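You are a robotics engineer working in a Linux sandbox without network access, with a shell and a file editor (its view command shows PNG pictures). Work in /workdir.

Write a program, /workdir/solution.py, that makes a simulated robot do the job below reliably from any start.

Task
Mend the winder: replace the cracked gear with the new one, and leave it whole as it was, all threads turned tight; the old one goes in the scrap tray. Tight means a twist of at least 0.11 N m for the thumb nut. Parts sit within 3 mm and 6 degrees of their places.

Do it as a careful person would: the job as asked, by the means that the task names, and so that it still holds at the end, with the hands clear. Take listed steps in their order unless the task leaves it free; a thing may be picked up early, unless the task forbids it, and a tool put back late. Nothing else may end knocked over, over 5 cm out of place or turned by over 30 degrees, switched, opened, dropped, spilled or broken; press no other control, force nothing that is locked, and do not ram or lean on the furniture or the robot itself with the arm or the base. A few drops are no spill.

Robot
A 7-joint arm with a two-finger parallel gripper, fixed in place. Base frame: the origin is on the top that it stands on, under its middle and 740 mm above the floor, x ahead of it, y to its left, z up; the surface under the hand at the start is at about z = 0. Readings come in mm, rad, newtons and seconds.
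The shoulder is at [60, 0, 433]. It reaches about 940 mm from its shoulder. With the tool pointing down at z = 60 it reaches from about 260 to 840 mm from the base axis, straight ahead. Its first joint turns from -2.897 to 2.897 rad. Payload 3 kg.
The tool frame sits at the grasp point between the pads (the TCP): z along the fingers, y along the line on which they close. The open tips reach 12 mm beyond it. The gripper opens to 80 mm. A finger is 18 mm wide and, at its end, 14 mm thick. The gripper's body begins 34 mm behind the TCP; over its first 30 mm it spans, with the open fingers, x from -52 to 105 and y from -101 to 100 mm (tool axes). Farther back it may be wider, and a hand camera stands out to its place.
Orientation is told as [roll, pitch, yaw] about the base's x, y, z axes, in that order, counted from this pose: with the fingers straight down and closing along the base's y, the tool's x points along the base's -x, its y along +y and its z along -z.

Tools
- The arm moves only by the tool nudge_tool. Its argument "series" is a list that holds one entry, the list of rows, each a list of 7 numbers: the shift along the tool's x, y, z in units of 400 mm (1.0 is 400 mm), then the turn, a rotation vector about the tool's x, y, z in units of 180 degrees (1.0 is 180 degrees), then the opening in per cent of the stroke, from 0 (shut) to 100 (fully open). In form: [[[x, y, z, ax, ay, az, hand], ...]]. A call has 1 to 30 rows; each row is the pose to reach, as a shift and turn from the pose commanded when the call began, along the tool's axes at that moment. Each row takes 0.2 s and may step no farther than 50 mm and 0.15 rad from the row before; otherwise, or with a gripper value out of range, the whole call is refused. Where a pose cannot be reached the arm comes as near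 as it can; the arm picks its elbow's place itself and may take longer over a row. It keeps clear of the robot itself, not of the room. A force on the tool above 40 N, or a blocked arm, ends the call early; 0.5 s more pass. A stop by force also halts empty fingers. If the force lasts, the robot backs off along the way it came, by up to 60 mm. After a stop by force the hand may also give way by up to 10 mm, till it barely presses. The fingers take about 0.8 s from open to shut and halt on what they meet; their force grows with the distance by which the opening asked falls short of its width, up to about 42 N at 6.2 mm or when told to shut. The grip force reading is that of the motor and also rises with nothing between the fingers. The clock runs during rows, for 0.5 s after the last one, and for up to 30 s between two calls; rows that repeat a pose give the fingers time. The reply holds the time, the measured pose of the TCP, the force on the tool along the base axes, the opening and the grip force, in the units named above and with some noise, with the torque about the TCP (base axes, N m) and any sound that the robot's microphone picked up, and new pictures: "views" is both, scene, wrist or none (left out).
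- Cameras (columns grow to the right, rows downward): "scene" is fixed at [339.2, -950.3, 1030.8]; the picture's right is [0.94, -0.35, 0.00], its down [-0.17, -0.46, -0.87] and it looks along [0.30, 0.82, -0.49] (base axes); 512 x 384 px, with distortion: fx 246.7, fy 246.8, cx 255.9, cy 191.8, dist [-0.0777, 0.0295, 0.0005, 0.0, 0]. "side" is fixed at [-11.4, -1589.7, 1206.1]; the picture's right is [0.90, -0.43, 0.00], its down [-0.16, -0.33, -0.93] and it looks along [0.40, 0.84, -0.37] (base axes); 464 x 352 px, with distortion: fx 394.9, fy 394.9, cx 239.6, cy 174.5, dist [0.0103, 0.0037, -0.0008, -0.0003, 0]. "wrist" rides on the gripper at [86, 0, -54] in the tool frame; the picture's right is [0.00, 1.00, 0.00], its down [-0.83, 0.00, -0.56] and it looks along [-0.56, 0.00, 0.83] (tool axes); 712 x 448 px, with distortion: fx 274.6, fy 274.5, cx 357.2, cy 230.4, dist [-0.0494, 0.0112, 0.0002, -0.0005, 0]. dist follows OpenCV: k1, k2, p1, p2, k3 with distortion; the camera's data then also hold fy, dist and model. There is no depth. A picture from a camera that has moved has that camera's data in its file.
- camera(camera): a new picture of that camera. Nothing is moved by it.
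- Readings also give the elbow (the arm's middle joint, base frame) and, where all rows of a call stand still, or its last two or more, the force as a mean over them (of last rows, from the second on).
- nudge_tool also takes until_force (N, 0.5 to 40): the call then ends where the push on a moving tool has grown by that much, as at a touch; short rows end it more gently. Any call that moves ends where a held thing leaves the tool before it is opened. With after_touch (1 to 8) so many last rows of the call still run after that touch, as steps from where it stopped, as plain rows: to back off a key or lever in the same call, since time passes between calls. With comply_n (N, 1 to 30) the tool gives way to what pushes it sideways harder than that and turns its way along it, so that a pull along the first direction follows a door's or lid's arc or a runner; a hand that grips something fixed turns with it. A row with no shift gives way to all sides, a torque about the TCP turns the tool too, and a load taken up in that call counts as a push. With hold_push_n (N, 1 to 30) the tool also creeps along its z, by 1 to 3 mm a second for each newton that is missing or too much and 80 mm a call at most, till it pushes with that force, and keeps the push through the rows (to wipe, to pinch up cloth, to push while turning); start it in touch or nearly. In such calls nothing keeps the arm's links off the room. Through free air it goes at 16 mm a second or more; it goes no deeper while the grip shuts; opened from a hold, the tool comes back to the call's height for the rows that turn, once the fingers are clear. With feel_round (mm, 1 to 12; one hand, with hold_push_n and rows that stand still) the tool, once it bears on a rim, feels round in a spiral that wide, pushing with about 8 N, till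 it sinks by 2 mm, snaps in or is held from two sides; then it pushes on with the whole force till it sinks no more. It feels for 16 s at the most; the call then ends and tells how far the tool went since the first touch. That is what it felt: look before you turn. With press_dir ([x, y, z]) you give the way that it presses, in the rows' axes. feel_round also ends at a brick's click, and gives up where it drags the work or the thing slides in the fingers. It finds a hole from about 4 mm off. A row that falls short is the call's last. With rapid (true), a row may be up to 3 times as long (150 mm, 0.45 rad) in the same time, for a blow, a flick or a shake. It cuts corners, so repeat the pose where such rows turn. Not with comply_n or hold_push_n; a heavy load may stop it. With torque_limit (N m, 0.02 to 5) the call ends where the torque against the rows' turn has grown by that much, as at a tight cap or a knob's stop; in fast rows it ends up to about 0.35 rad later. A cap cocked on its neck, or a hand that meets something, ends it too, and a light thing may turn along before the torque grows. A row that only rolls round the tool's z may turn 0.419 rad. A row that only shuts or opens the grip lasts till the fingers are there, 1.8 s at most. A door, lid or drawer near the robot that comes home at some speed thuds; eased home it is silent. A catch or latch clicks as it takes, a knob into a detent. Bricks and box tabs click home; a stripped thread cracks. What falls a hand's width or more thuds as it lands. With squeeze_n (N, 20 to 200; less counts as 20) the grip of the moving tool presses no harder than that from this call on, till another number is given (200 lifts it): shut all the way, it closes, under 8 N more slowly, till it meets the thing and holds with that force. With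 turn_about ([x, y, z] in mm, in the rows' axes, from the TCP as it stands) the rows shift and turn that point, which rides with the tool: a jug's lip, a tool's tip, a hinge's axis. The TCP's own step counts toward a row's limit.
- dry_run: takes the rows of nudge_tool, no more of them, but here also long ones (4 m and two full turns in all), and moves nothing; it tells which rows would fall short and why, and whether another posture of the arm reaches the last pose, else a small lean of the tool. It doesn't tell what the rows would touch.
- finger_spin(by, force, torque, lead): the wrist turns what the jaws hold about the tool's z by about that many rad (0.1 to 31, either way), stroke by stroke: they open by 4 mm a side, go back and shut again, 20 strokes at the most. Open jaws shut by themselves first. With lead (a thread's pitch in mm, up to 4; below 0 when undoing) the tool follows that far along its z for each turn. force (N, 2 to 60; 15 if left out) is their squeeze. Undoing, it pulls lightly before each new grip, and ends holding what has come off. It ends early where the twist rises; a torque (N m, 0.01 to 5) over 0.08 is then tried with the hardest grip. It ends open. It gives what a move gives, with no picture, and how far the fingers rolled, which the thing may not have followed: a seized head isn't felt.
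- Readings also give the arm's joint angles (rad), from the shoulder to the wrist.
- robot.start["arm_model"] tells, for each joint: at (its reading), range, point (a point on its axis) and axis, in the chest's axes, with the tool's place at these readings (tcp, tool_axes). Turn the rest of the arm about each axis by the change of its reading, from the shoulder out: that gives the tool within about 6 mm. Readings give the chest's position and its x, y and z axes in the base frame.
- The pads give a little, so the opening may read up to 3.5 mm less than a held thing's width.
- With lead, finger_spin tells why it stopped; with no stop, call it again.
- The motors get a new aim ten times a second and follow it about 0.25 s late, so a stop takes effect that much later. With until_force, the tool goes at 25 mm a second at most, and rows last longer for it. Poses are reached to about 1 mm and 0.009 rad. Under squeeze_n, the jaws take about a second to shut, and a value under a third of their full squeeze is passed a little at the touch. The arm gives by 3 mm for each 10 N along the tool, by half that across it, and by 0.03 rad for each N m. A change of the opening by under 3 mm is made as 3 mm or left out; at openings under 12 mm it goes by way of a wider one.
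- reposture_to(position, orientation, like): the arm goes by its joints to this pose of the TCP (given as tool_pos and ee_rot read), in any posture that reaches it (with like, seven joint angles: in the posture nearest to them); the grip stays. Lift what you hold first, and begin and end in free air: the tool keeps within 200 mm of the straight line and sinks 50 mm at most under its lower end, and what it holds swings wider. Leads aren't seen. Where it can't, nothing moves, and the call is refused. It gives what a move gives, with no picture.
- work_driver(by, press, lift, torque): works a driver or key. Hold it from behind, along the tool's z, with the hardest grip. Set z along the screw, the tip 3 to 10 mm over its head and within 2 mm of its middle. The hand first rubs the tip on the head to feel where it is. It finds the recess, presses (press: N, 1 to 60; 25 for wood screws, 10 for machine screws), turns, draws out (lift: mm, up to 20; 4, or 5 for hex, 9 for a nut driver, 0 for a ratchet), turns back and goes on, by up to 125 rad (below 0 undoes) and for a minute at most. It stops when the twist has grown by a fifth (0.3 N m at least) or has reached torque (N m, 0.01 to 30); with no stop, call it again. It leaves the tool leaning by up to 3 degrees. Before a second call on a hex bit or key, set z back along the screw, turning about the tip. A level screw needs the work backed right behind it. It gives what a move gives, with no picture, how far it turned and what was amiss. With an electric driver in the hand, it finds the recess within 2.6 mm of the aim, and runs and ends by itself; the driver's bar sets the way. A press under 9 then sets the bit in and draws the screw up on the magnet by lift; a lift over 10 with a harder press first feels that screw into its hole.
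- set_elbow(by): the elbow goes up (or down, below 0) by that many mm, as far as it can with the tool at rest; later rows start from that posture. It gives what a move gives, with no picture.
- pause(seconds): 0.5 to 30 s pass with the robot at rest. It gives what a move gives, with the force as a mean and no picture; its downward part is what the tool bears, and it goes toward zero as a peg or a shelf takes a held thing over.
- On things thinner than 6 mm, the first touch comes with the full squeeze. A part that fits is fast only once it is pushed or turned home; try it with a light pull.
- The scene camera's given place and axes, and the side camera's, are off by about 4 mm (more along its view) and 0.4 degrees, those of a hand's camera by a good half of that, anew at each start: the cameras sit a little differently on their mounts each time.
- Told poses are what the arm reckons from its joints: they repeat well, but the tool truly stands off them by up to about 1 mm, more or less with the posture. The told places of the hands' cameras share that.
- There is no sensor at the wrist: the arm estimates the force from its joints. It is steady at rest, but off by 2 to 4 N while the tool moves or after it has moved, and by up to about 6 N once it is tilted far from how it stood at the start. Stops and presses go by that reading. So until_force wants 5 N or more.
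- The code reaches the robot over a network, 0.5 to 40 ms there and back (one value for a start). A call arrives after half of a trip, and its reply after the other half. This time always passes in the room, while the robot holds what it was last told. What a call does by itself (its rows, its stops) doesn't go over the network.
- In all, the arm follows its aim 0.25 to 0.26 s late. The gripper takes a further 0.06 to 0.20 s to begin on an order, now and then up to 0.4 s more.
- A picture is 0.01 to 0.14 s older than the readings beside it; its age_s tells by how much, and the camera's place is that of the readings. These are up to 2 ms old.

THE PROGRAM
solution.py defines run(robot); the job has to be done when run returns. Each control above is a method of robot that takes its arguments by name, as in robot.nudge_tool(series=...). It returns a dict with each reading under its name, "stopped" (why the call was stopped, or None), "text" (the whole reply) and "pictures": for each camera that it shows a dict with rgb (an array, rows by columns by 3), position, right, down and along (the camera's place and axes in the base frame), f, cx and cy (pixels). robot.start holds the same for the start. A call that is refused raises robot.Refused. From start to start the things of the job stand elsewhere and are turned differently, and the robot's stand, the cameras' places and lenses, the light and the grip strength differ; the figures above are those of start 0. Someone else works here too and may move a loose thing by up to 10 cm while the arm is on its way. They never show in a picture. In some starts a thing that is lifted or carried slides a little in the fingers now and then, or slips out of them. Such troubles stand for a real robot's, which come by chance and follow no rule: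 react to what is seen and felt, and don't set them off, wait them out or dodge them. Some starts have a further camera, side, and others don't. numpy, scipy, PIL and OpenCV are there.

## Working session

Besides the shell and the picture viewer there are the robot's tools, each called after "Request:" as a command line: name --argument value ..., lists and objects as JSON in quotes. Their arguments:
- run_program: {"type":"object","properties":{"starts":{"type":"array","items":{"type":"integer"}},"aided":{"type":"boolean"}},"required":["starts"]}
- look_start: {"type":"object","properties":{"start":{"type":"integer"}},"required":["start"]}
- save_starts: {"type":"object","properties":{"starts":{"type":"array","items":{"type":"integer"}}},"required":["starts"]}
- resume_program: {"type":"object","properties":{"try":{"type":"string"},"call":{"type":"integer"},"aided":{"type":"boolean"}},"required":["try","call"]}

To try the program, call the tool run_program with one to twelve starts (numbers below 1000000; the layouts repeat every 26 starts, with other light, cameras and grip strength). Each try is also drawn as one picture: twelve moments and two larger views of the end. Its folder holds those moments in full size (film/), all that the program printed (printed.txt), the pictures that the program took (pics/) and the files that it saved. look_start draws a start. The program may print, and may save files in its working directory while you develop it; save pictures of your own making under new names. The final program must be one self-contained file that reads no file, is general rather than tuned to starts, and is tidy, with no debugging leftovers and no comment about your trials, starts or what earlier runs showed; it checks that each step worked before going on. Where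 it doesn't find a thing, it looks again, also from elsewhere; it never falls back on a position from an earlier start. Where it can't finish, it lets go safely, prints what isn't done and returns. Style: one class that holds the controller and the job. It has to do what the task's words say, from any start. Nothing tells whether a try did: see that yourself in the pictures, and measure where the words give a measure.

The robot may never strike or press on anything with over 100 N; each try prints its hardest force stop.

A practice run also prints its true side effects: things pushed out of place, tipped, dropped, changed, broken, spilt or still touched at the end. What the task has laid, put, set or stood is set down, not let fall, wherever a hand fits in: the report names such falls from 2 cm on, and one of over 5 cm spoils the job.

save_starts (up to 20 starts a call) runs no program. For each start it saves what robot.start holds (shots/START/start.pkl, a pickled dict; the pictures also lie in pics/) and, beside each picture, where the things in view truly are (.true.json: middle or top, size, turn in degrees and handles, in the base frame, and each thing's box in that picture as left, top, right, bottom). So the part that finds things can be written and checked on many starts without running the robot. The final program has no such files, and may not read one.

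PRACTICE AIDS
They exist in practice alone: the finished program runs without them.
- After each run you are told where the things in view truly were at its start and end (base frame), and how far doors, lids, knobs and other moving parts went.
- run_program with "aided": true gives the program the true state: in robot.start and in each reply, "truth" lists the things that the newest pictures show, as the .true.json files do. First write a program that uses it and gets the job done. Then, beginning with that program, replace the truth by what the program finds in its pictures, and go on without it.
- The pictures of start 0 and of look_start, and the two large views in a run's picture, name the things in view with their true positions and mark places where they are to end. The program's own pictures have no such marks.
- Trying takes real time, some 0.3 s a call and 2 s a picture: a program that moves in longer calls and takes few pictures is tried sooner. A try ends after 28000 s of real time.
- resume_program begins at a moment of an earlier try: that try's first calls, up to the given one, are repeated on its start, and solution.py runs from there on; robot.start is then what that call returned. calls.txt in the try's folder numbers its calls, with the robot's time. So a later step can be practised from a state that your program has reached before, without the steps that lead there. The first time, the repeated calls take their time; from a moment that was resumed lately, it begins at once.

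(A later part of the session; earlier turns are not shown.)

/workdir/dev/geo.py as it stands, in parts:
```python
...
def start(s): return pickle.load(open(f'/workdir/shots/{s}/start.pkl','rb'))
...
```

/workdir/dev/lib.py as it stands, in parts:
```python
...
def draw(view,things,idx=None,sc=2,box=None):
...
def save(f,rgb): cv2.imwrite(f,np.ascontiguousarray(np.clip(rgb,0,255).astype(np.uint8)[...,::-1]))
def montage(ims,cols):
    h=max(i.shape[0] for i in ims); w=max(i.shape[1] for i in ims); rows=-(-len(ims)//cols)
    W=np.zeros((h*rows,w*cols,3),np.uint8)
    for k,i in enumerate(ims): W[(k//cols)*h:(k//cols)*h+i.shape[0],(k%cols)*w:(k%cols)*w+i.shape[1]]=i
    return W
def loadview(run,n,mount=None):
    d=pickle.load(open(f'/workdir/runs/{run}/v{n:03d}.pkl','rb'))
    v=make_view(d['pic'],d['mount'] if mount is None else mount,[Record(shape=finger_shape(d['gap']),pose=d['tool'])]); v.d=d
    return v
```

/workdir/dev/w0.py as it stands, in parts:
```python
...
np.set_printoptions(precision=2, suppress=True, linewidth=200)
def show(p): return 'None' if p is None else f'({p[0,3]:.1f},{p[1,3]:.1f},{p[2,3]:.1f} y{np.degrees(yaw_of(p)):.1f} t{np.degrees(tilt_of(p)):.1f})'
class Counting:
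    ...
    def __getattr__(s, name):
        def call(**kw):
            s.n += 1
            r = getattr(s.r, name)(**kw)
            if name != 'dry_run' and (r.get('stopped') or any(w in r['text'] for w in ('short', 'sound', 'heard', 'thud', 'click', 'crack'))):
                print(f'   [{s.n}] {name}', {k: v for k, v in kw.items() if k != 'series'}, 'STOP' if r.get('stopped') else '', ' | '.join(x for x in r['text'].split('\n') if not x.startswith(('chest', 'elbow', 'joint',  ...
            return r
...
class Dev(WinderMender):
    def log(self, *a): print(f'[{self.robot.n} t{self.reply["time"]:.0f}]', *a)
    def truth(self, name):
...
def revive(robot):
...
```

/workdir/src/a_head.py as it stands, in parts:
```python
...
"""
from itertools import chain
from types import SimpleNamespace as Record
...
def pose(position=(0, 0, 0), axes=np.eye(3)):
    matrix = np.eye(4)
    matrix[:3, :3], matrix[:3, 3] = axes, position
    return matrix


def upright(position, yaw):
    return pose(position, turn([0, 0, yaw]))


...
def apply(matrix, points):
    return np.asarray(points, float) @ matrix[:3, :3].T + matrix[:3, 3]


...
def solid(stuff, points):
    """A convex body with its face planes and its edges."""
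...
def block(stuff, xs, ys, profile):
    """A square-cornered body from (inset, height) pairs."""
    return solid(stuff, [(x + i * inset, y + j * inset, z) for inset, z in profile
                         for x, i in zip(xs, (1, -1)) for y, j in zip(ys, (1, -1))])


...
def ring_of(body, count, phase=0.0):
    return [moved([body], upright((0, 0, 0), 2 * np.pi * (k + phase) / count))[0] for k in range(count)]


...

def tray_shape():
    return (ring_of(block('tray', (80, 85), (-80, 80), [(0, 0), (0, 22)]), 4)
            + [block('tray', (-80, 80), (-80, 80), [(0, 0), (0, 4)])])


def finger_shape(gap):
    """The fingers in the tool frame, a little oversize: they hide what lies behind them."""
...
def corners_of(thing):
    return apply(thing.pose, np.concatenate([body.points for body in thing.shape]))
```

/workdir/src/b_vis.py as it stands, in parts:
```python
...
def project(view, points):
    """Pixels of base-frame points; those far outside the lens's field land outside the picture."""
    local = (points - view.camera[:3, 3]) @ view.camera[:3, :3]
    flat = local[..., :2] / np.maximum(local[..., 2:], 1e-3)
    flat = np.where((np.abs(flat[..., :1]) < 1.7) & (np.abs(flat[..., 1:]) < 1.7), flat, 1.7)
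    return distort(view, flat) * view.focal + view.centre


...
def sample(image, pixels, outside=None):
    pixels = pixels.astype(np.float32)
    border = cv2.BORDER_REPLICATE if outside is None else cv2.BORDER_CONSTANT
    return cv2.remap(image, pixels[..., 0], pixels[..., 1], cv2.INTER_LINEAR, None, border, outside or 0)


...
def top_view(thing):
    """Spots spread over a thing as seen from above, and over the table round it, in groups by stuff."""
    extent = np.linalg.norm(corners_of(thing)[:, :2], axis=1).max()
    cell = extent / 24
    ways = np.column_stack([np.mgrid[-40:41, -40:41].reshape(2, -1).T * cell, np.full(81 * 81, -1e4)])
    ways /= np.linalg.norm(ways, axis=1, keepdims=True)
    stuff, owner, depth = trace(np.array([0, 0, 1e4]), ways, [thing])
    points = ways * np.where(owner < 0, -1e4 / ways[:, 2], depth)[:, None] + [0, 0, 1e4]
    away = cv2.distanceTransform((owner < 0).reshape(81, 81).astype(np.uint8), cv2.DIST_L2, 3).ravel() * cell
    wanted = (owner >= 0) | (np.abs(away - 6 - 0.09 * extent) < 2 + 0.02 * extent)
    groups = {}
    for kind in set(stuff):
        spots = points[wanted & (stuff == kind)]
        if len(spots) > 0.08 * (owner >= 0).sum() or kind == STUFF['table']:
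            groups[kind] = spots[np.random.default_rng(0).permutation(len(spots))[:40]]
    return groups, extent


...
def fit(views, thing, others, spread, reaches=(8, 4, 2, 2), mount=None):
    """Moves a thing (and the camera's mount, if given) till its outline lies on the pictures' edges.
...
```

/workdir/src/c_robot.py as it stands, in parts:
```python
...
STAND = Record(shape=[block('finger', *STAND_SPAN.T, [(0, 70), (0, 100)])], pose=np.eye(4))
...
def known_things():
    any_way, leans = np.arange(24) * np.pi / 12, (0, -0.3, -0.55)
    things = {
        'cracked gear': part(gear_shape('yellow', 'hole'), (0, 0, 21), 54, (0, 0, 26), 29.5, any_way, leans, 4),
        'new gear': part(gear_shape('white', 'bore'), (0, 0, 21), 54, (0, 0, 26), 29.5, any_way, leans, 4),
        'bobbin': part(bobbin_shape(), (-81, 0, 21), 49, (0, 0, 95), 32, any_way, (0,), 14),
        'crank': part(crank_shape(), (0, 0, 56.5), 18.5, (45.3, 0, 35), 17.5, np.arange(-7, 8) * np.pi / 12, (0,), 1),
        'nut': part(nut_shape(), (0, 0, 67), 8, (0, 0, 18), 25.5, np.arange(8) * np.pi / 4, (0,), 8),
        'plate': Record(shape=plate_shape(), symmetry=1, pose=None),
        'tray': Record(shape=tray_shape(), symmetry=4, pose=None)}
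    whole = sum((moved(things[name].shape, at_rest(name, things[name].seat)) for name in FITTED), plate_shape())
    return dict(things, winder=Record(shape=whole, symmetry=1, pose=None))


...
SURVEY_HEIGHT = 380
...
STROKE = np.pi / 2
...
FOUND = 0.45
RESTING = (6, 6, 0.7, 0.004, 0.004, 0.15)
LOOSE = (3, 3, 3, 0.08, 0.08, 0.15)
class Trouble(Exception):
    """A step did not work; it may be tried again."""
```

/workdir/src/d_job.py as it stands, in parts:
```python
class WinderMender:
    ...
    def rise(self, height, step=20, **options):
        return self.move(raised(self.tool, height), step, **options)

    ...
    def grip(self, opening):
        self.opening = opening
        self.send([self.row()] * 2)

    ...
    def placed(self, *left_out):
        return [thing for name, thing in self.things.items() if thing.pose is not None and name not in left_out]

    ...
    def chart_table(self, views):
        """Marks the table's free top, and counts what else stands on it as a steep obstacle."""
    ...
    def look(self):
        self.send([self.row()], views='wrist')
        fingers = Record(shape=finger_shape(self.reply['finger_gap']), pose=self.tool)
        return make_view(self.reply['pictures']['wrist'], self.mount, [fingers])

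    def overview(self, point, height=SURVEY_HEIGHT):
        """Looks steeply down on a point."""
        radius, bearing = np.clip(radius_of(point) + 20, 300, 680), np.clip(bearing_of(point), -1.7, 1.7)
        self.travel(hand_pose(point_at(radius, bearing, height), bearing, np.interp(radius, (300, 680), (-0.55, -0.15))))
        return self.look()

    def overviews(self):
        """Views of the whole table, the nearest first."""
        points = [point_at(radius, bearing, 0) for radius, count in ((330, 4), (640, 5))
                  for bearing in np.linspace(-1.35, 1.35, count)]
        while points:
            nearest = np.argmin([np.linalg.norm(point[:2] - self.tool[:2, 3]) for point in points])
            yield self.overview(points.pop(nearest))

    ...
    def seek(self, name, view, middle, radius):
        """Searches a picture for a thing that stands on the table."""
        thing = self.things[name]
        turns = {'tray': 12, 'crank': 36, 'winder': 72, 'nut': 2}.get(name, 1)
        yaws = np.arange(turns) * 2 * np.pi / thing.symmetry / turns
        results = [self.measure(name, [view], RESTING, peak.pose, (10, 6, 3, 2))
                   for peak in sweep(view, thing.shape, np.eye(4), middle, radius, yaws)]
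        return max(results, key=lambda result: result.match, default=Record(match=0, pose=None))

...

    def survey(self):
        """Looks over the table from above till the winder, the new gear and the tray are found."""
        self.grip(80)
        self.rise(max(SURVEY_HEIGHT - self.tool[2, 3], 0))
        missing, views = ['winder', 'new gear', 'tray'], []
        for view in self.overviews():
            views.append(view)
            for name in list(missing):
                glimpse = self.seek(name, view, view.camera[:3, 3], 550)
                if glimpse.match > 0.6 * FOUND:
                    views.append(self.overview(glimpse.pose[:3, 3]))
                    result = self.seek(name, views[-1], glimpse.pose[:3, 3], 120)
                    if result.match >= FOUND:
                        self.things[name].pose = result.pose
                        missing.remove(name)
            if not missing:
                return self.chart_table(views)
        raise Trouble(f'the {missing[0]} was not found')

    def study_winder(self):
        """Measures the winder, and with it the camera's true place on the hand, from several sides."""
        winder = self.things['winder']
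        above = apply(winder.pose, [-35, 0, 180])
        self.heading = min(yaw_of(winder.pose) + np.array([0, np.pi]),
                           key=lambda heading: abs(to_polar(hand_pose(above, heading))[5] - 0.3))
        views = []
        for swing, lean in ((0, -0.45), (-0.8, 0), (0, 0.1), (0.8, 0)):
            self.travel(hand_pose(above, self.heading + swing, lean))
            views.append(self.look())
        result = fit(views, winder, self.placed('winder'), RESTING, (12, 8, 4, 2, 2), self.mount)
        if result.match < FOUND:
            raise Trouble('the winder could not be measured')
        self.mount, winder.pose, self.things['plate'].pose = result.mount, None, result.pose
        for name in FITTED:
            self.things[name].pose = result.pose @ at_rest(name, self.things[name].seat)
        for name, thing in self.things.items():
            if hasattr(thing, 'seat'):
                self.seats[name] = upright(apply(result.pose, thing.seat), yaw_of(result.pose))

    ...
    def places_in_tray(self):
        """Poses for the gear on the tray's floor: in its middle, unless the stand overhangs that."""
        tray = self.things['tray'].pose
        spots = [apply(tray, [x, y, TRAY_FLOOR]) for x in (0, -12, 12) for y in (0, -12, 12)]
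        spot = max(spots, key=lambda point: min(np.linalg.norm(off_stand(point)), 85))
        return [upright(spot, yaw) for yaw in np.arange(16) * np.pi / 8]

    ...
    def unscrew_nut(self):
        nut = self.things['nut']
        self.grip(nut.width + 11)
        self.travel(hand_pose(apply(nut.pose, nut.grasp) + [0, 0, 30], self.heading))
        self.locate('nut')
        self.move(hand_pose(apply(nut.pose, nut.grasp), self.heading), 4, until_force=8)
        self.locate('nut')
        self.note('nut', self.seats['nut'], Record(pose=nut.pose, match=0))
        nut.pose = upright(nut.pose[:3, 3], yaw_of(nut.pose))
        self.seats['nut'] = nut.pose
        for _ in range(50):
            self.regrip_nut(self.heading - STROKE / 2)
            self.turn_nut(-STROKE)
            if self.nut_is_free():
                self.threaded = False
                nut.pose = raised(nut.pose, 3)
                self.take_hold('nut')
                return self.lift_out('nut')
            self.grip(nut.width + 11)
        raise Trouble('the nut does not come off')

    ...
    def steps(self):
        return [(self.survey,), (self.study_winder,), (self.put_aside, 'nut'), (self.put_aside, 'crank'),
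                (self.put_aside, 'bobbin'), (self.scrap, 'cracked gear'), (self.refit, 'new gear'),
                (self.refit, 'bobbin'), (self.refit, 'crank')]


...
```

Request:
run_program --starts '[0]' --aided true

```text
start 0: the program ran to its end; ended at 126 s after 87 calls; force stops 0; side effects: none; picture: runs/017_start0/film.png
truly, at the start (base frame, mm): new gear middle [681.0, 446.0, 22.0], turned -62.0 degrees; bobbin middle [491.0, 194.0, 77.0], turned 45.0 degrees; crank middle [563.0, 266.0, 78.0], turned 45.0 degrees; thumb nut middle [548.0, 251.0, 76.0], turned 45.0 degrees; cracked gear middle [548.0, 251.0, 43.0], turned 45.0 degrees; scrap tray top [269.0, -141.0, 4.0], turned 45.0 degrees; leaflet middle [312.0, 340.0, 133.0], turned 34.0 degrees
truly, at the end (base frame, mm): new gear middle [681.0, 446.0, 22.0], turned -62.0 degrees; bobbin middle [491.0, 194.0, 77.0], turned 45.0 degrees; crank middle [563.0, 266.0, 78.0], turned 45.0 degrees; thumb nut middle [548.0, 251.0, 76.0], turned 45.0 degrees; cracked gear middle [548.0, 251.0, 43.0], turned 45.0 degrees; scrap tray top [269.0, -141.0, 4.0], turned 45.0 degrees
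[5 t5]   seek winder v5 0.73 (549.0,249.8,-1.0 y45.0 t0.1) true [548.0, 251.0, 43.0] y45.0 t0
[8 t9]   seek winder v8 0.76 (549.6,250.9,-0.5 y45.2 t0.1) true [548.0, 251.0, 43.0] y45.0 t0
[8 t9]   seek new gear v5 0.11 (257.6,-97.3,-0.0 y4.5 t0.0) true [681.0, 446.0, 22.0] y-62.0 t0
[8 t9]   seek tray v5 0.44 (271.5,-136.7,-0.3 y45.2 t0.0) true [269.0, -141.0, 4.0] y45.0 tNone
[11 t16]   seek tray v11 0.53 (269.3,-138.5,0.2 y45.1 t0.0) true [269.0, -141.0, 4.0] y45.0 tNone
[14 t18]   seek new gear v14 0.13 (216.8,-136.2,0.1 y-2.3 t0.0) true [681.0, 446.0, 22.0] y-62.0 t0
[17 t24]   seek new gear v17 0.14 (259.0,-178.7,-0.0 y-2.0 t0.0) true [681.0, 446.0, 22.0] y-62.0 t0
[20 t29]   seek new gear v20 0.00 None true [681.0, 446.0, 22.0] y-62.0 t0
[23 t33]   seek new gear v23 0.00 None true [681.0, 446.0, 22.0] y-62.0 t0
[26 t40]   seek new gear v26 0.82 (681.2,445.9,-0.3 y1.2 t0.0) true [681.0, 446.0, 22.0] y-62.0 t0
[29 t44]   seek new gear v29 0.83 (683.6,446.8,-0.5 y1.2 t0.0) true [681.0, 446.0, 22.0] y-62.0 t0
[29 t44] === step 0 done
   cpu 4.7 mount [0. 0. 0.]
[41 t60] === step 1 done
   cpu 0.8 mount [ 2.13 -0.08 -3.57]
[45 t66]   measure nut v45 0.83 (548.2,251.5,68.9 y45.4 t0.1) moved [-0.19 -0.16  0.36] true [548.0, 251.0, 76.0] y45.0 t0
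[47 t69]   measure nut v47 0.00 (548.2,251.5,68.9 y45.4 t0.1) moved [0. 0. 0.] true [548.0, 251.0, 76.0] y45.0 t0
[50 t72]   seek nut v47 0.00 (657.0,83.5,0.0 y22.5 t0.0) true [548.0, 251.0, 76.0] y45.0 t0
[54 t76]   seek nut v54 0.00 (656.5,379.5,0.0 y0.0 t0.0) true [548.0, 251.0, 76.0] y45.0 t0
[58 t80]   seek nut v58 0.00 (799.3,259.9,0.0 y22.5 t0.0) true [548.0, 251.0, 76.0] y45.0 t0
[61 t83]   seek nut v61 0.00 (845.6,484.2,0.0 y0.0 t0.0) true [548.0, 251.0, 76.0] y45.0 t0
[64 t87]   seek nut v64 0.00 (140.0,-254.7,0.0 y0.0 t0.0) true [548.0, 251.0, 76.0] y45.0 t0
[67 t92]   seek nut v67 0.00 (389.4,-119.3,0.0 y22.5 t0.0) true [548.0, 251.0, 76.0] y45.0 t0
[70 t96]   seek nut v70 0.00 None true [548.0, 251.0, 76.0] y45.0 t0
[74 t106]   seek nut v74 0.00 (584.4,217.3,0.0 y0.0 t0.0) true [548.0, 251.0, 76.0] y45.0 t0
[77 t110]   seek nut v77 0.00 (640.5,109.7,0.0 y22.5 t0.0) true [548.0, 251.0, 76.0] y45.0 t0
[80 t114]   seek nut v80 0.00 None true [548.0, 251.0, 76.0] y45.0 t0
[83 t120]   seek nut v83 0.00 None true [548.0, 251.0, 76.0] y45.0 t0
[86 t125]   seek nut v86 0.26 (585.5,233.7,0.0 y-0.5 t0.0) true [548.0, 251.0, 76.0] y45.0 t0
[86 t125] TROUBLE the nut was not found
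```

```bash
cd /workdir/runs; cut -c1-260 $(ls -d 0* | tail -1)/printed.txt
```

```text
[5 t5]   seek winder v5 0.73 (549.0,249.8,-1.0 y45.0 t0.1) true [548.0, 251.0, 43.0] y45.0 t0
[8 t9]   seek winder v8 0.76 (549.6,250.9,-0.5 y45.2 t0.1) true [548.0, 251.0, 43.0] y45.0 t0
[8 t9]   seek new gear v5 0.11 (257.6,-97.3,-0.0 y4.5 t0.0) true [681.0, 446.0, 22.0] y-62.0 t0
[8 t9]   seek tray v5 0.44 (271.5,-136.7,-0.3 y45.2 t0.0) true [269.0, -141.0, 4.0] y45.0 tNone
[11 t16]   seek tray v11 0.53 (269.3,-138.5,0.2 y45.1 t0.0) true [269.0, -141.0, 4.0] y45.0 tNone
[14 t18]   seek new gear v14 0.13 (216.8,-136.2,0.1 y-2.3 t0.0) true [681.0, 446.0, 22.0] y-62.0 t0
[17 t24]   seek new gear v17 0.14 (259.0,-178.7,-0.0 y-2.0 t0.0) true [681.0, 446.0, 22.0] y-62.0 t0
[20 t29]   seek new gear v20 0.00 None true [681.0, 446.0, 22.0] y-62.0 t0
[23 t33]   seek new gear v23 0.00 None true [681.0, 446.0, 22.0] y-62.0 t0
[26 t40]   seek new gear v26 0.82 (681.2,445.9,-0.3 y1.2 t0.0) true [681.0, 446.0, 22.0] y-62.0 t0
[29 t44]   seek new gear v29 0.83 (683.6,446.8,-0.5 y1.2 t0.0) true [681.0, 446.0, 22.0] y-62.0 t0
[29 t44] === step 0 done
   cpu 4.7 mount [0. 0. 0.]
[41 t60] === step 1 done
   cpu 0.8 mount [ 2.13 -0.08 -3.57]
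[45 t66]   measure nut v45 0.83 (548.2,251.5,68.9 y45.4 t0.1) moved [-0.19 -0.16  0.36] true [548.0, 251.0, 76.0] y45.0 t0
[47 t69]   measure nut v47 0.00 (548.2,251.5,68.9 y45.4 t0.1) moved [0. 0. 0.] true [548.0, 251.0, 76.0] y45.0 t0
[50 t72]   seek nut v47 0.00 (657.0,83.5,0.0 y22.5 t0.0) true [548.0, 251.0, 76.0] y45.0 t0
[54 t76]   seek nut v54 0.00 (656.5,379.5,0.0 y0.0 t0.0) true [548.0, 251.0, 76.0] y45.0 t0
[58 t80]   seek nut v58 0.00 (799.3,259.9,0.0 y22.5 t0.0) true [548.0, 251.0, 76.0] y45.0 t0
[61 t83]   seek nut v61 0.00 (845.6,484.2,0.0 y0.0 t0.0) true [548.0, 251.0, 76.0] y45.0 t0
[64 t87]   seek nut v64 0.00 (140.0,-254.7,0.0 y0.0 t0.0) true [548.0, 251.0, 76.0] y45.0 t0
[67 t92]   seek nut v67 0.00 (389.4,-119.3,0.0 y22.5 t0.0) true [548.0, 251.0, 76.0] y45.0 t0
[70 t96]   seek nut v70 0.00 None true [548.0, 251.0, 76.0] y45.0 t0
[74 t106]   seek nut v74 0.00 (584.4,217.3,0.0 y0.0 t0.0) true [548.0, 251.0, 76.0] y45.0 t0
[77 t110]   seek nut v77 0.00 (640.5,109.7,0.0 y22.5 t0.0) true [548.0, 251.0, 76.0] y45.0 t0
[80 t114]   seek nut v80 0.00 None true [548.0, 251.0, 76.0] y45.0 t0
[83 t120]   seek nut v83 0.00 None true [548.0, 251.0, 76.0] y45.0 t0
[86 t125]   seek nut v86 0.26 (585.5,233.7,0.0 y-0.5 t0.0) true [548.0, 251.0, 76.0] y45.0 t0
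[86 t125] TROUBLE the nut was not found
```

```bash
cd /workdir/dev; python - <<'E'
from lib import *
v=loadview('015_start3',5,pose([0,0,0])); T=Record(shape=tray_shape(),pose=upright([198,-141,0],np.pi/4))
r=fit([v],T,[STAND],RESTING); T.pose=r.pose; print(r.match,r.pose[:3,3])
a=draw(v,[T,STAND],[0],sc=3,box=(290,110,510,300))
v=loadview('017_start0',11); T=Record(shape=tray_shape(),pose=upright([269,-141,0],np.pi/4))
r=fit([v],T,[STAND],RESTING); T.pose=r.pose; print(r.match,r.pose[:3,3]); c=project(v,T.pose[:3,3]).astype(int)
b=draw(v,[T,STAND],[0],sc=3,box=(c[0]-110,max(c[1]-95,0),c[0]+110,c[1]+95))
save('a.png',montage([a,b,loadview('017_start0',47).d['pic']['rgb'],loadview('017_start0',45).d['pic']['rgb']],2))
E
```

```text
0.5264483975068983 [ 198.42 -141.82   -1.34]
0.5339480537984365 [ 269.32 -138.42    0.29]
```

View /workdir/dev/a.png

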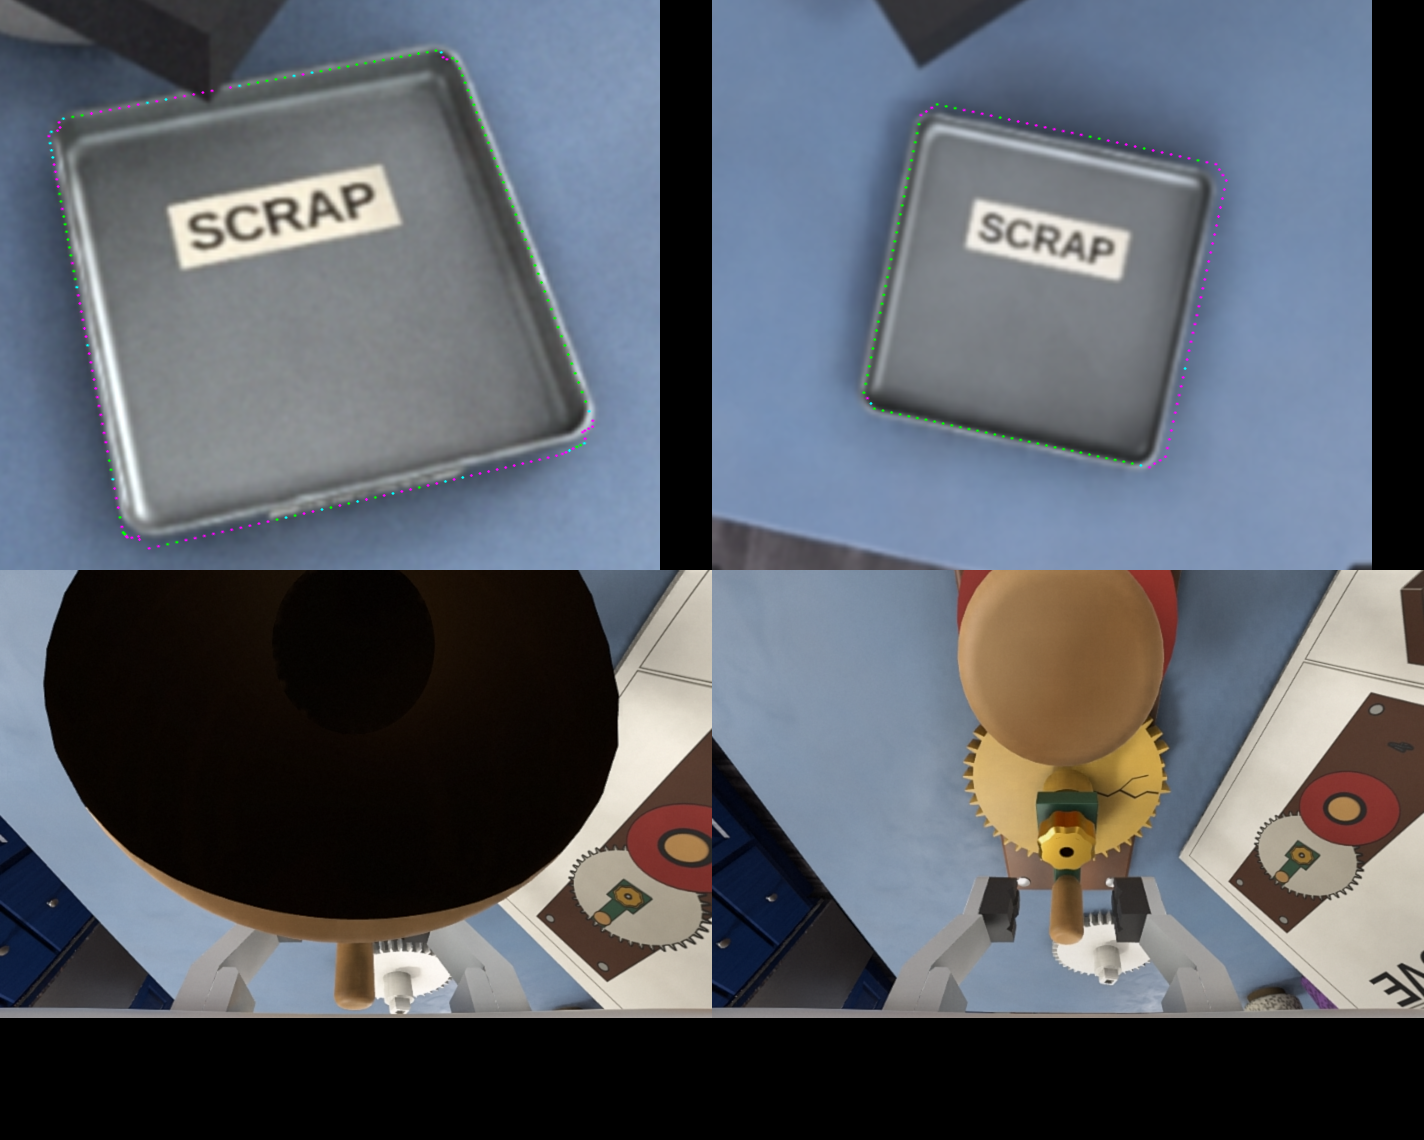

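```bash
cd /workdir/dev; python - <<'E'
from lib import *
ims=[]
for run,n,c,m in (('015_start3',5,[198,-141,0],pose([0,0,0])),('017_start0',11,[269,-141,0],pose([2,-1.5,-2.5]))):
  for z in (4,22):
    v=loadview(run,n,m); T=upright(c,np.pi/4)
    g=np.mgrid[-100:100:.4,100:-100:-.4].T; P=apply(T,np.dstack([g,np.full(g.shape[:2],z)]))
    im=np.clip(sample(v.d['pic']['rgb'],project(v,P)),0,255).astype(np.uint8)
    for k in range(-100,100,20):
        for j in range(-100,100,20): cv2.circle(im,(int((k+100)/.4),int((100-j)/.4)),1,(255,0,0),-1)
    ims.append(im)
save('a.png',montage(ims,4))
E
```

```text
(no output)
```

View /workdir/dev/a.png

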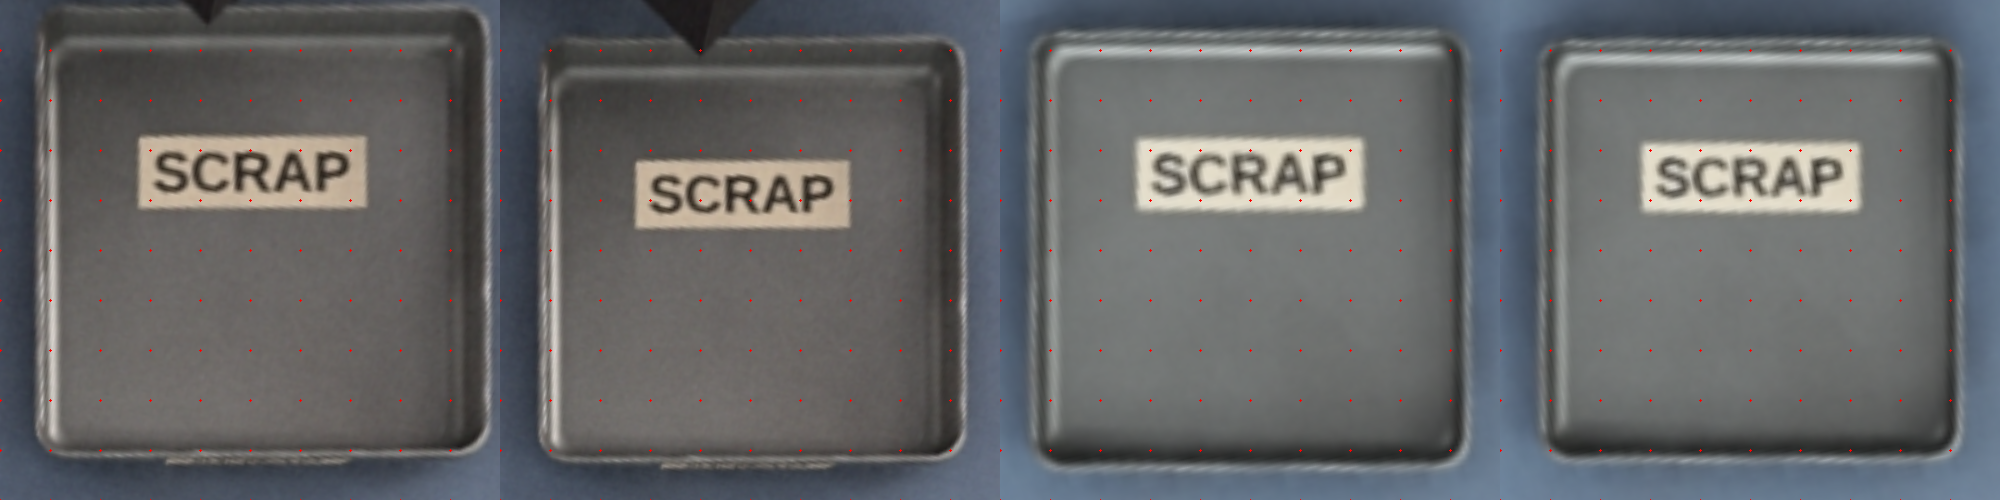

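```bash
cd /workdir/src; cat > ../dev/ed.py <<'E'
def sub(f,a,b,n=1):
    f='/workdir/src/'+f if not f.startswith('/') else f
    s=open(f).read()
    assert s.count(a)>=1,('missing',a)
    assert n!=1 or s.count(a)==1,('many',a)
    open(f,'w').write(s.replace(a,b))
def fn(f,name,text):
    "replace a def (method or function) by text"
    import re
    f='/workdir/src/'+f; s=open(f).read()
    m=re.search(r'^( *)def '+name+r'\(',s,re.M); ind=m.group(1)
    e=re.search(r'^'+(r' {0,%d}'%len(ind))+r'[^ \n]',s[m.end():].split('\n',1)[1],re.M)
    end=len(s) if e is None else m.end()+len(s[m.end():].split('\n',1)[0])+1+e.start()
    old=s[m.start():end]; gap=old[len(old.rstrip('\n')):]
    open(f,'w').write(s[:m.start()]+(text.strip('\n')+gap if text.strip() else '')+s[end:])
E
cd ../dev; python - <<'E'
from ed import *
fn('a_head.py','tray_shape','''
def tray_shape():
    wall = [(x, side * half, z) for xs, half, z in (((74, 79), 74, 0), ((80, 83.5), 79, 22)) for x in xs for side in (-1, 1)]
    return ring_of(solid('tray', wall), 4) + [block('tray', (-77, 77), (-77, 77), [(0, 0), (0, 4)]),
                                              block('white', (-45, 45), (16, 45), [(0, 4), (0, 4.1)])]
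''')
sub('b_vis.py','0.08 * (owner','0.06 * (owner')
sub('c_robot.py',"tray_shape(), symmetry=4","tray_shape(), symmetry=1")
sub('d_job.py',"'tray': 12","'tray': 48")
sub('d_job.py',"(0, -12, 12) for y in (0, -12, 12)","(0, -11, 11) for y in (0, -11, 11)")
sub('d_job.py',"self.placed('winder'), RESTING, (12","self.placed('winder'), (6, 6, 0.01, 1e-4, 1e-4, 0.1), (12")
fn('d_job.py','survey','''
    def survey(self):
        """Looks over the table from above till the winder, the new gear and the tray are found."""
        self.grip(80)
        self.rise(max(SURVEY_HEIGHT - self.tool[2, 3], 0))
        missing, views, fresh = ['winder', 'new gear', 'tray'], [], self.overviews()
        for number in range(20):
            if number == len(views):
                views += islice(fresh, 1)
            for view in views[number:number + 1]:
                for name in list(missing):
                    glimpse = self.seek(name, view, view.camera[:3, 3], 550)
                    if glimpse.match > 0.6 * FOUND:
                        views.append(self.overview(glimpse.pose[:3, 3]))
                        result = self.seek(name, views[-1], glimpse.pose[:3, 3], 120)
                        if result.match >= FOUND:
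                            self.things[name].pose = result.pose
                            missing.remove(name)
            if not missing:
                return self.chart_table(views)
        raise Trouble(f'the {missing[0]} was not found')
''')
sub('a_head.py','import chain','import chain, islice')
sub('d_job.py',"[0, 0, 30], self.heading))","[0, 0, 30], self.heading - STROKE / 2))")
sub('d_job.py',"nut.grasp), self.heading), 4","nut.grasp), self.heading - STROKE / 2), 4")
sub('/workdir/dev/w0.py',"def show(p)","""LOG = open('log.txt', 'w', buffering=1)
def log(*a): print(*a, file=LOG)
def show(p)""")
sub('/workdir/dev/w0.py',"print(f'   [{s.n}]","log(f'   [{s.n}]")
sub('/workdir/dev/w0.py',"*a): print(f'[{self.robot.n}","*a): log(f'[{self.robot.n}")
E
cat > run0.py <<'E'
def run(robot):
    m, first = revive(robot)
    for k, (step, *args) in list(enumerate(m.steps()))[first:]:
        t = time.process_time()
        try: step(*args)
        except Trouble as e:
            m.log('TROUBLE', e); print('TROUBLE', e); m.look(); return
        m.save(k); log('   cpu', round(time.process_time() - t, 1), 'mount', m.mount[:3, 3])
E
cat > mk.sh <<'E'
#!/bin/bash
cd /workdir; cat src/[a-d]_*.py > solution.py
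[ "$1" = clean ] || cat dev/w0.py dev/${1:-run0}.py >> solution.py
python -m py_compile solution.py
E
cat > last.sh <<'E'
#!/bin/bash
cd /workdir/runs; cut -c1-${2:-230} $(ls -d [0-9]*${1:+_start$1} | tail -1)/log.txt
E
chmod +x *.sh; ./mk.sh
```

```text
(no output)
```

Request:
run_program --starts '[0]' --aided true

```text
start 0: the program ran to its end; ended at 473 s after 344 calls; force stops 0; side effects: yw crank is still touched; picture: runs/018_start0/film.png
truly, at the start (base frame, mm): new gear middle [681.0, 446.0, 22.0], turned -62.0 degrees; bobbin middle [491.0, 194.0, 77.0], turned 45.0 degrees; crank middle [563.0, 266.0, 78.0], turned 45.0 degrees; thumb nut middle [548.0, 251.0, 76.0], turned 45.0 degrees; cracked gear middle [548.0, 251.0, 43.0], turned 45.0 degrees; scrap tray top [269.0, -141.0, 4.0], turned 45.0 degrees; leaflet middle [312.0, 340.0, 133.0], turned 34.0 degrees
truly, at the end (base frame, mm): new gear middle [548.0, 251.0, 43.0], turned -45.0 degrees; bobbin middle [490.0, 194.0, 77.0], turned 43.0 degrees; crank middle [596.0, 107.0, 23.0], turned 22.0 degrees; thumb nut middle [674.0, 172.0, 9.0], turned -23.0 degrees; cracked gear middle [267.0, -143.0, 26.0], turned -23.0 degrees; scrap tray top [269.0, -141.0, 4.0], turned 45.0 degrees; leaflet middle [312.0, 340.0, 133.0], turned 34.0 degrees; scrap tray middle [269.0, -141.0, 11.0], turned 45.0 degrees
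TROUBLE the crank does not sit well in the fingers
```

```bash
/workdir/dev/last.sh
```

```text
[5 t5]   seek winder v5 0.74 (549.0,250.2,-1.0 y45.0 t0.1) true [548.0, 251.0, 43.0] y45.0 t0
[8 t9]   seek winder v8 0.76 (549.9,250.8,-0.5 y45.1 t0.1) true [548.0, 251.0, 43.0] y45.0 t0
[8 t9]   seek new gear v5 0.10 (258.0,-97.5,-0.0 y3.9 t0.0) true [681.0, 446.0, 22.0] y-62.0 t0
[8 t9]   seek tray v5 0.49 (271.8,-140.9,-1.3 y45.7 t0.2) true [269.0, -141.0, 4.0] y45.0 tNone
[11 t16]   seek tray v11 0.65 (268.7,-143.5,-2.0 y45.2 t0.0) true [269.0, -141.0, 4.0] y45.0 tNone
[11 t16]   seek new gear v8 0.70 (682.4,446.3,-0.3 y10.1 t0.0) true [681.0, 446.0, 22.0] y-62.0 t0
[15 t25]   seek new gear v15 0.82 (683.4,447.0,-0.5 y1.1 t0.0) true [681.0, 446.0, 22.0] y-62.0 t0
[15 t25] === step 0 done
   cpu 3.1 mount [0. 0. 0.]
[27 t40] === step 1 done
   cpu 0.8 mount [ 1.76 -2.11 -2.14]
[31 t47]   measure nut v31 0.53 (547.7,251.6,66.9 y45.6 t0.1) moved [-0.85  0.18  0.42] true [548.0, 251.0, 76.0] y45.0 t0
[33 t50]   measure nut v33 0.89 (547.9,251.5,66.7 y45.0 t0.2) moved [ 0.22 -0.05 -0.15] true [548.0, 251.0, 76.0] y45.0 t0
[33 t50]   note nut (548.6,251.4,66.5 y45.0 t0.0) (547.9,251.5,66.7 y45.0 t0.2)
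[177 t255]   measure nut v177 0.76 (549.0,251.1,75.3 y49.5 t0.8) moved [ 1.06 -0.55 -0.42] true [548.0, 251.0, 84.0] y49.0 t0
[183 t261]   measure nut v183 0.84 (677.2,172.5,31.7 y-22.8 t0.3) moved [ 1.42  0.35 -0.27] true [676.0, 172.0, 41.0] y-23.0 t1
   [185] nudge_tool {'until_force': 6} STOP tool_pos: [674.4, 172.6, 18.4] | force: [0.6, 0.2, 2.9] | ft_torque: [-0.03, 0.03, 0.1] | finger_gap: 27.2 | stopped in row 10: the force on the tool changed by as much as was asked; the
[185 t266]   let go nut (675.5,172.3,-0.4 y-22.4 t0.4) [0.6, 0.2, 2.9] [-0.03, 0.03, 0.1] [0.253, 0.995, 0.019, 1.698, -0.042, 0.45, -0.093]
[188 t269]   measure nut v188 0.41 (674.8,171.9,0.4 y-22.5 t0.0) moved [-1.23 -0.06  0.39] true [674.0, 172.0, 9.0] y-23.0 t0
[191 t272]   seek nut v188 0.25 (588.2,235.1,0.0 y1.3 t0.0) true [674.0, 172.0, 9.0] y-23.0 t0
[195 t276]   seek nut v195 0.73 (675.1,171.8,-0.1 y21.5 t0.0) true [674.0, 172.0, 9.0] y-23.0 t0
[195 t276] === step 2 done
   cpu 1.4 mount [ 1.76 -2.11 -2.14]
[197 t277]   grasp crank [594.97   0.5   87.79  -0.     0.     0.29]
[200 t280]   measure crank v200 0.77 (548.7,251.5,56.0 y44.6 t4.1) moved [ 0.11  0.02 -0.01] true [564.0, 266.0, 78.0] y45.0 t4
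[203 t284]   measure crank v203 0.80 (548.5,251.4,56.0 y44.7 t4.1) moved [-0.15 -0.06  0.06] true [564.0, 266.0, 78.0] y45.0 t4
[205 t286]   measure crank v205 0.79 (548.3,251.1,56.4 y43.4 t5.2) moved [-0.17 -0.31  0.31] true [564.0, 266.0, 77.0] y43.0 t5
[211 t294]   measure crank v211 0.92 (577.3,100.3,32.3 y22.5 t0.4) moved [ 0.16 -0.12  0.17] true [595.0, 108.0, 55.0] y23.0 t0
   [213] nudge_tool {'until_force': 6} STOP tool_pos: [619.2, 117.9, 35.2] | force: [-0.4, 0.0, 1.7] | ft_torque: [0.01, -0.03, 0.0] | finger_gap: 17.7 | stopped in row 10: the force on the tool changed by as much as was asked; th
[213 t298]   let go crank (578.1,100.2,0.1 y22.4 t0.1) [-0.4, 0.0, 1.7] [0.01, -0.03, 0.0] [0.14, 0.834, 0.052, 2.059, -0.065, 0.15, -0.188]
[216 t302]   measure crank v216 0.56 (577.8,100.6,0.0 y22.4 t0.1) moved [0.32 0.3  0.  ] true [596.0, 108.0, 23.0] y23.0 t0
[216 t302] === step 3 done
   cpu 0.5 mount [ 1.76 -2.11 -2.14]
[218 t303]   grasp bobbin [472.94   0.42 115.37  -0.     0.     0.1 ]
[222 t307]   measure bobbin v222 0.78 (491.3,194.4,20.3 y45.2 t0.2) moved [ 0.02  0.13 -0.06] true [491.0, 194.0, 77.0] y45.0 t0
[225 t311]   measure bobbin v225 0.73 (491.3,194.4,19.9 y45.6 t0.2) moved [ 0.03  0.04 -0.43] true [491.0, 194.0, 77.0] y45.0 t0
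[227 t313]   measure bobbin v227 0.72 (491.3,194.4,20.2 y45.4 t0.5) moved [-0.05 -0.01  0.29] true [491.0, 193.0, 77.0] y45.0 t0
[233 t323]   measure bobbin v233 0.78 (508.9,28.1,31.7 y20.0 t0.5) moved [ 0.34 -0.02 -0.1 ] true [508.0, 28.0, 89.0] y22.0 t0
   [235] nudge_tool {'until_force': 6} STOP tool_pos: [507.2, 28.6, 94.2] | force: [0.3, 0.1, -0.6] | ft_torque: [0.1, -0.04, 0.01] | finger_gap: 32.0 | stopped in row 10: the force on the tool changed by as much as was asked; the
[235 t328]   let go bobbin (508.3,28.0,-0.9 y22.5 t0.2) [0.3, 0.1, -0.6] [0.1, -0.04, 0.01] [0.061, 0.504, 0.0, 2.501, -0.023, 0.129, -0.089]
[238 t331]   measure bobbin v238 0.86 (508.3,27.9,-1.0 y20.5 t0.1) moved [ 0.29 -0.08 -1.04] true [507.0, 28.0, 56.0] y25.0 t0
[238 t331] === step 4 done
   cpu 0.5 mount [ 1.76 -2.11 -2.14]
[240 t332]   grasp cracked gear [549.46   0.48  46.48  -0.     0.     0.31]
[243 t336]   measure cracked gear v243 0.82 (548.6,251.6,20.6 y44.3 t0.2) moved [0.05 0.1  0.13] true [548.0, 251.0, 43.0] y44.0 t0
[246 t340]   measure cracked gear v246 0.75 (548.6,251.5,20.7 y44.4 t0.2) moved [ 0.04 -0.16  0.09] true [548.0, 251.0, 43.0] y44.0 t0
[248 t342]   measure cracked gear v248 0.77 (548.9,251.1,20.7 y44.4 t0.3) moved [ 0.18 -0.31 -0.01] true [548.0, 251.0, 43.0] y44.0 t0
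[256 t359]   measure cracked gear v256 0.65 (269.0,-143.9,33.8 y-22.5 t0.3) moved [1.21 0.02 0.02] true [267.0, -143.0, 56.0] y-23.0 t0
   [258] nudge_tool {'until_force': 6} STOP tool_pos: [268.1, -143.1, 29.0] | force: [-1.1, -1.2, -2.3] | ft_torque: [0.13, -0.2, 0.11] | finger_gap: 29.9 | stopped in row 8: the force on the tool changed by as much as was asked; 
[258 t363]   let go cracked gear (268.4,-143.5,3.1 y-22.6 t0.1) [-1.1, -1.2, -2.3] [0.13, -0.2, 0.11] [-0.6, 0.728, -0.002, 2.902, -0.002, -0.489, -0.216]
[261 t367]   measure cracked gear v261 0.70 (269.0,-143.7,3.1 y-22.6 t0.0) moved [ 0.25 -0.13  1.12] true [267.0, -143.0, 26.0] y-23.0 t0
[261 t367] === step 5 done
   cpu 1.2 mount [ 1.76 -2.11 -2.14]
[268 t377]   measure new gear v268 0.77 (681.5,447.2,-0.5 y1.0 t0.0) moved [-1.81  0.23  0.03] true [681.0, 446.0, 22.0] y-62.0 t0
[273 t382]   measure new gear v273 0.76 (681.4,446.9,0.0 y1.0 t0.1) moved [-0.19 -0.29  0.52] true [681.0, 446.0, 22.0] y-62.0 t0
   [275] nudge_tool {'until_force': 6} STOP tool_pos: [652.2, 414.9, 26.4] | force: [0.7, -0.6, -1.9] | ft_torque: [0.11, 0.01, 0.22] | finger_gap: 0.0 | stopped in row 11: the force on the tool changed by as much as was asked; th
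[282 t394]   measure new gear v282 0.80 (668.9,433.3,-0.4 y9.8 t0.2) moved [-0.16 -0.54 -0.48] true [668.0, 432.0, 22.0] y-62.0 t0
[284 t396]   grasp new gear [747.37   0.62  25.55  -0.     0.    -0.18]
[287 t399]   measure new gear v287 0.83 (668.5,432.9,-0.4 y18.9 t0.2) moved [-0.37 -0.44  0.07] true [668.0, 432.0, 22.0] y-62.0 t0
[290 t403]   measure new gear v290 0.76 (668.4,432.7,0.0 y27.8 t0.2) moved [-0.15 -0.18  0.41] true [668.0, 432.0, 22.0] y-62.0 t0
[292 t406]   measure new gear v292 0.75 (668.6,432.1,0.0 y27.9 t0.2) moved [ 0.19 -0.58  0.01] true [668.0, 432.0, 22.0] y-62.0 t0
[292 t406]   measure new gear v292 0.74 (668.6,432.1,0.0 y18.9 t0.2) moved [ 0.01 -0.   -0.01] true [668.0, 432.0, 22.0] y-62.0 t0
[298 t412]   measure new gear v298 0.68 (548.2,251.2,82.5 y44.8 t0.2) moved [-0.02  0.12  0.03] true [548.0, 251.0, 105.0] y-36.0 t0
[298 t412]   measure new gear v298 0.69 (548.2,251.2,82.5 y53.8 t0.2) moved [-0.    0.   -0.01] true [548.0, 251.0, 105.0] y-36.0 t0
[303 t416]   measure new gear v303 0.72 (548.1,250.8,82.3 y44.7 t0.3) moved [ 0.17 -0.16  0.  ] true [547.0, 250.0, 104.0] y-45.0 t0
[303 t416]   measure new gear v303 0.72 (548.1,250.8,82.3 y44.7 t0.3) moved [-0. -0.  0.] true [547.0, 250.0, 104.0] y-45.0 t0
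[303 t416]   measure plate v303 0.92 (548.8,251.2,-0.2 y45.0 t0.1) moved [ 0.31 -0.33  0.3 ] 
[303 t416]   note new gear (548.5,251.5,20.5 y45.0 t0.0) (548.8,251.2,-0.2 y45.0 t0.1)
   [307] nudge_tool {'until_force': 7} STOP tool_pos: [548.3, 252.5, 46.5] | force: [0.6, -0.8, 1.1] | ft_torque: [0.1, 0.11, 0.15] | finger_gap: 29.9 | stopped in row 1: the force on the tool changed by as much as was asked; the 
[307 t427]   let go new gear (548.8,251.6,20.8 y44.8 t0.2) [0.6, -0.8, 1.1] [0.1, 0.11, 0.15] [0.459, 0.773, 0.014, 2.101, -0.031, 0.262, -0.232]
[310 t430]   measure new gear v310 0.92 (548.6,251.8,20.7 y44.8 t0.1) moved [0.03 0.23 0.2 ] true [548.0, 251.0, 43.0] y-45.0 t0
[310 t430] === step 6 done
   cpu 2.1 mount [ 1.76 -2.11 -2.14]
[312 t432]   grasp bobbin [449.17   0.06  93.96  -0.     0.     0.3 ]
[316 t436]   measure bobbin v316 0.87 (508.1,27.9,-1.1 y22.8 t0.1) moved [-0.2   0.03 -0.04] true [507.0, 28.0, 56.0] y25.0 t0
[319 t440]   measure bobbin v319 0.73 (508.0,28.0,-1.1 y24.0 t0.1) moved [-0.09  0.07  0.02] true [507.0, 28.0, 56.0] y25.0 t0
[321 t442]   measure bobbin v321 0.74 (508.0,27.8,-1.0 y23.7 t0.2) moved [-0.03 -0.23  0.06] true [507.0, 27.0, 56.0] y25.0 t0
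[327 t449]   measure bobbin v327 0.77 (490.4,193.4,77.0 y47.8 t0.4) moved [-0.13 -0.34 -0.14] true [490.0, 193.0, 134.0] y46.0 t0
[327 t449]   measure plate v327 0.92 (549.1,251.8,-0.5 y45.1 t0.1) moved [0.59 0.22 0.01] 
[327 t449]   note bobbin (491.3,194.2,20.4 y45.0 t0.0) (549.1,251.8,-0.5 y45.1 t0.1)
[330 t458]   let go bobbin (491.2,194.7,19.9 y45.4 t0.3) [-0.7, -2.3, 4.4] [0.11, 0.04, 0.01] [0.374, 0.473, 0.04, 2.438, -0.049, 0.23, -0.229]
[333 t462]   measure bobbin v333 0.89 (491.1,194.6,20.1 y44.7 t0.1) moved [-0.15  0.37 -0.26] true [490.0, 194.0, 77.0] y43.0 t0
[333 t462] === step 7 done
   cpu 0.5 mount [ 1.76 -2.11 -2.14]
[335 t463]   grasp crank [572.     0.21  34.97  -0.     0.     0.18]
[338 t466]   measure crank v338 0.58 (577.9,100.7,0.3 y22.3 t0.2) moved [0.07 0.07 0.25] true [596.0, 108.0, 23.0] y23.0 t0
[341 t470]   measure crank v341 0.61 (578.0,100.5,0.1 y22.3 t0.1) moved [ 0.11 -0.24 -0.2 ] true [596.0, 108.0, 23.0] y23.0 t0
[343 t472]   measure crank v343 0.42 (578.3,100.2,-0.8 y21.8 t1.3) moved [ 0.35 -0.23 -0.85] true [596.0, 107.0, 23.0] y22.0 t0
[343 t472] TROUBLE the crank does not sit well in the fingers
```

```bash
cd /workdir/dev; cat >> lib.py <<'E'
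TH=known_things()
def scene(v,name):
    P=v.d['poses']; th=Record(shape=TH[name].shape,pose=P[name])
    return th,[Record(shape=TH[n].shape,pose=p) for n,p in P.items() if p is not None and n!=name]
def zoom(v,th,others,size=440):
    px=project(v,corners_of(th)); lo,hi=px.min(0),px.max(0); c=(lo+hi)/2; h=max((hi-lo).max()/2+10,25); sc=size/(2*h)
    c=np.clip(c,h,np.maximum(np.array([712,448])-h,h))
    return draw(v,[th]+others,[0],sc=sc,box=(c[0]-h,c[1]-h,c[0]+h,c[1]+h))
def overlay(run,n,name,spread=RESTING,size=440,guess=None):
    v=loadview(run,n); th,o=scene(v,name)
    if guess is not None: th.pose=guess
    r=fit([v],th,o,spread); th.pose=r.pose
    im=zoom(v,th,o,size).copy(); cv2.putText(im,f'{n} {r.match:.2f}',(5,20),0,.7,(255,255,255),2)
    return im
E
python - <<'E'
from lib import *
R='018_start0'
save('a.png',montage([overlay(R,n,k,s) for n,k,s in ((31,'nut',RESTING),(188,'nut',RESTING),(177,'nut',LOOSE),(183,'nut',LOOSE),(338,'crank',RESTING),(343,'crank',LOOSE),(292,'new gear',LOOSE),(303,'new gear',LOOSE))],4))
E
```

```text
(no output)
```

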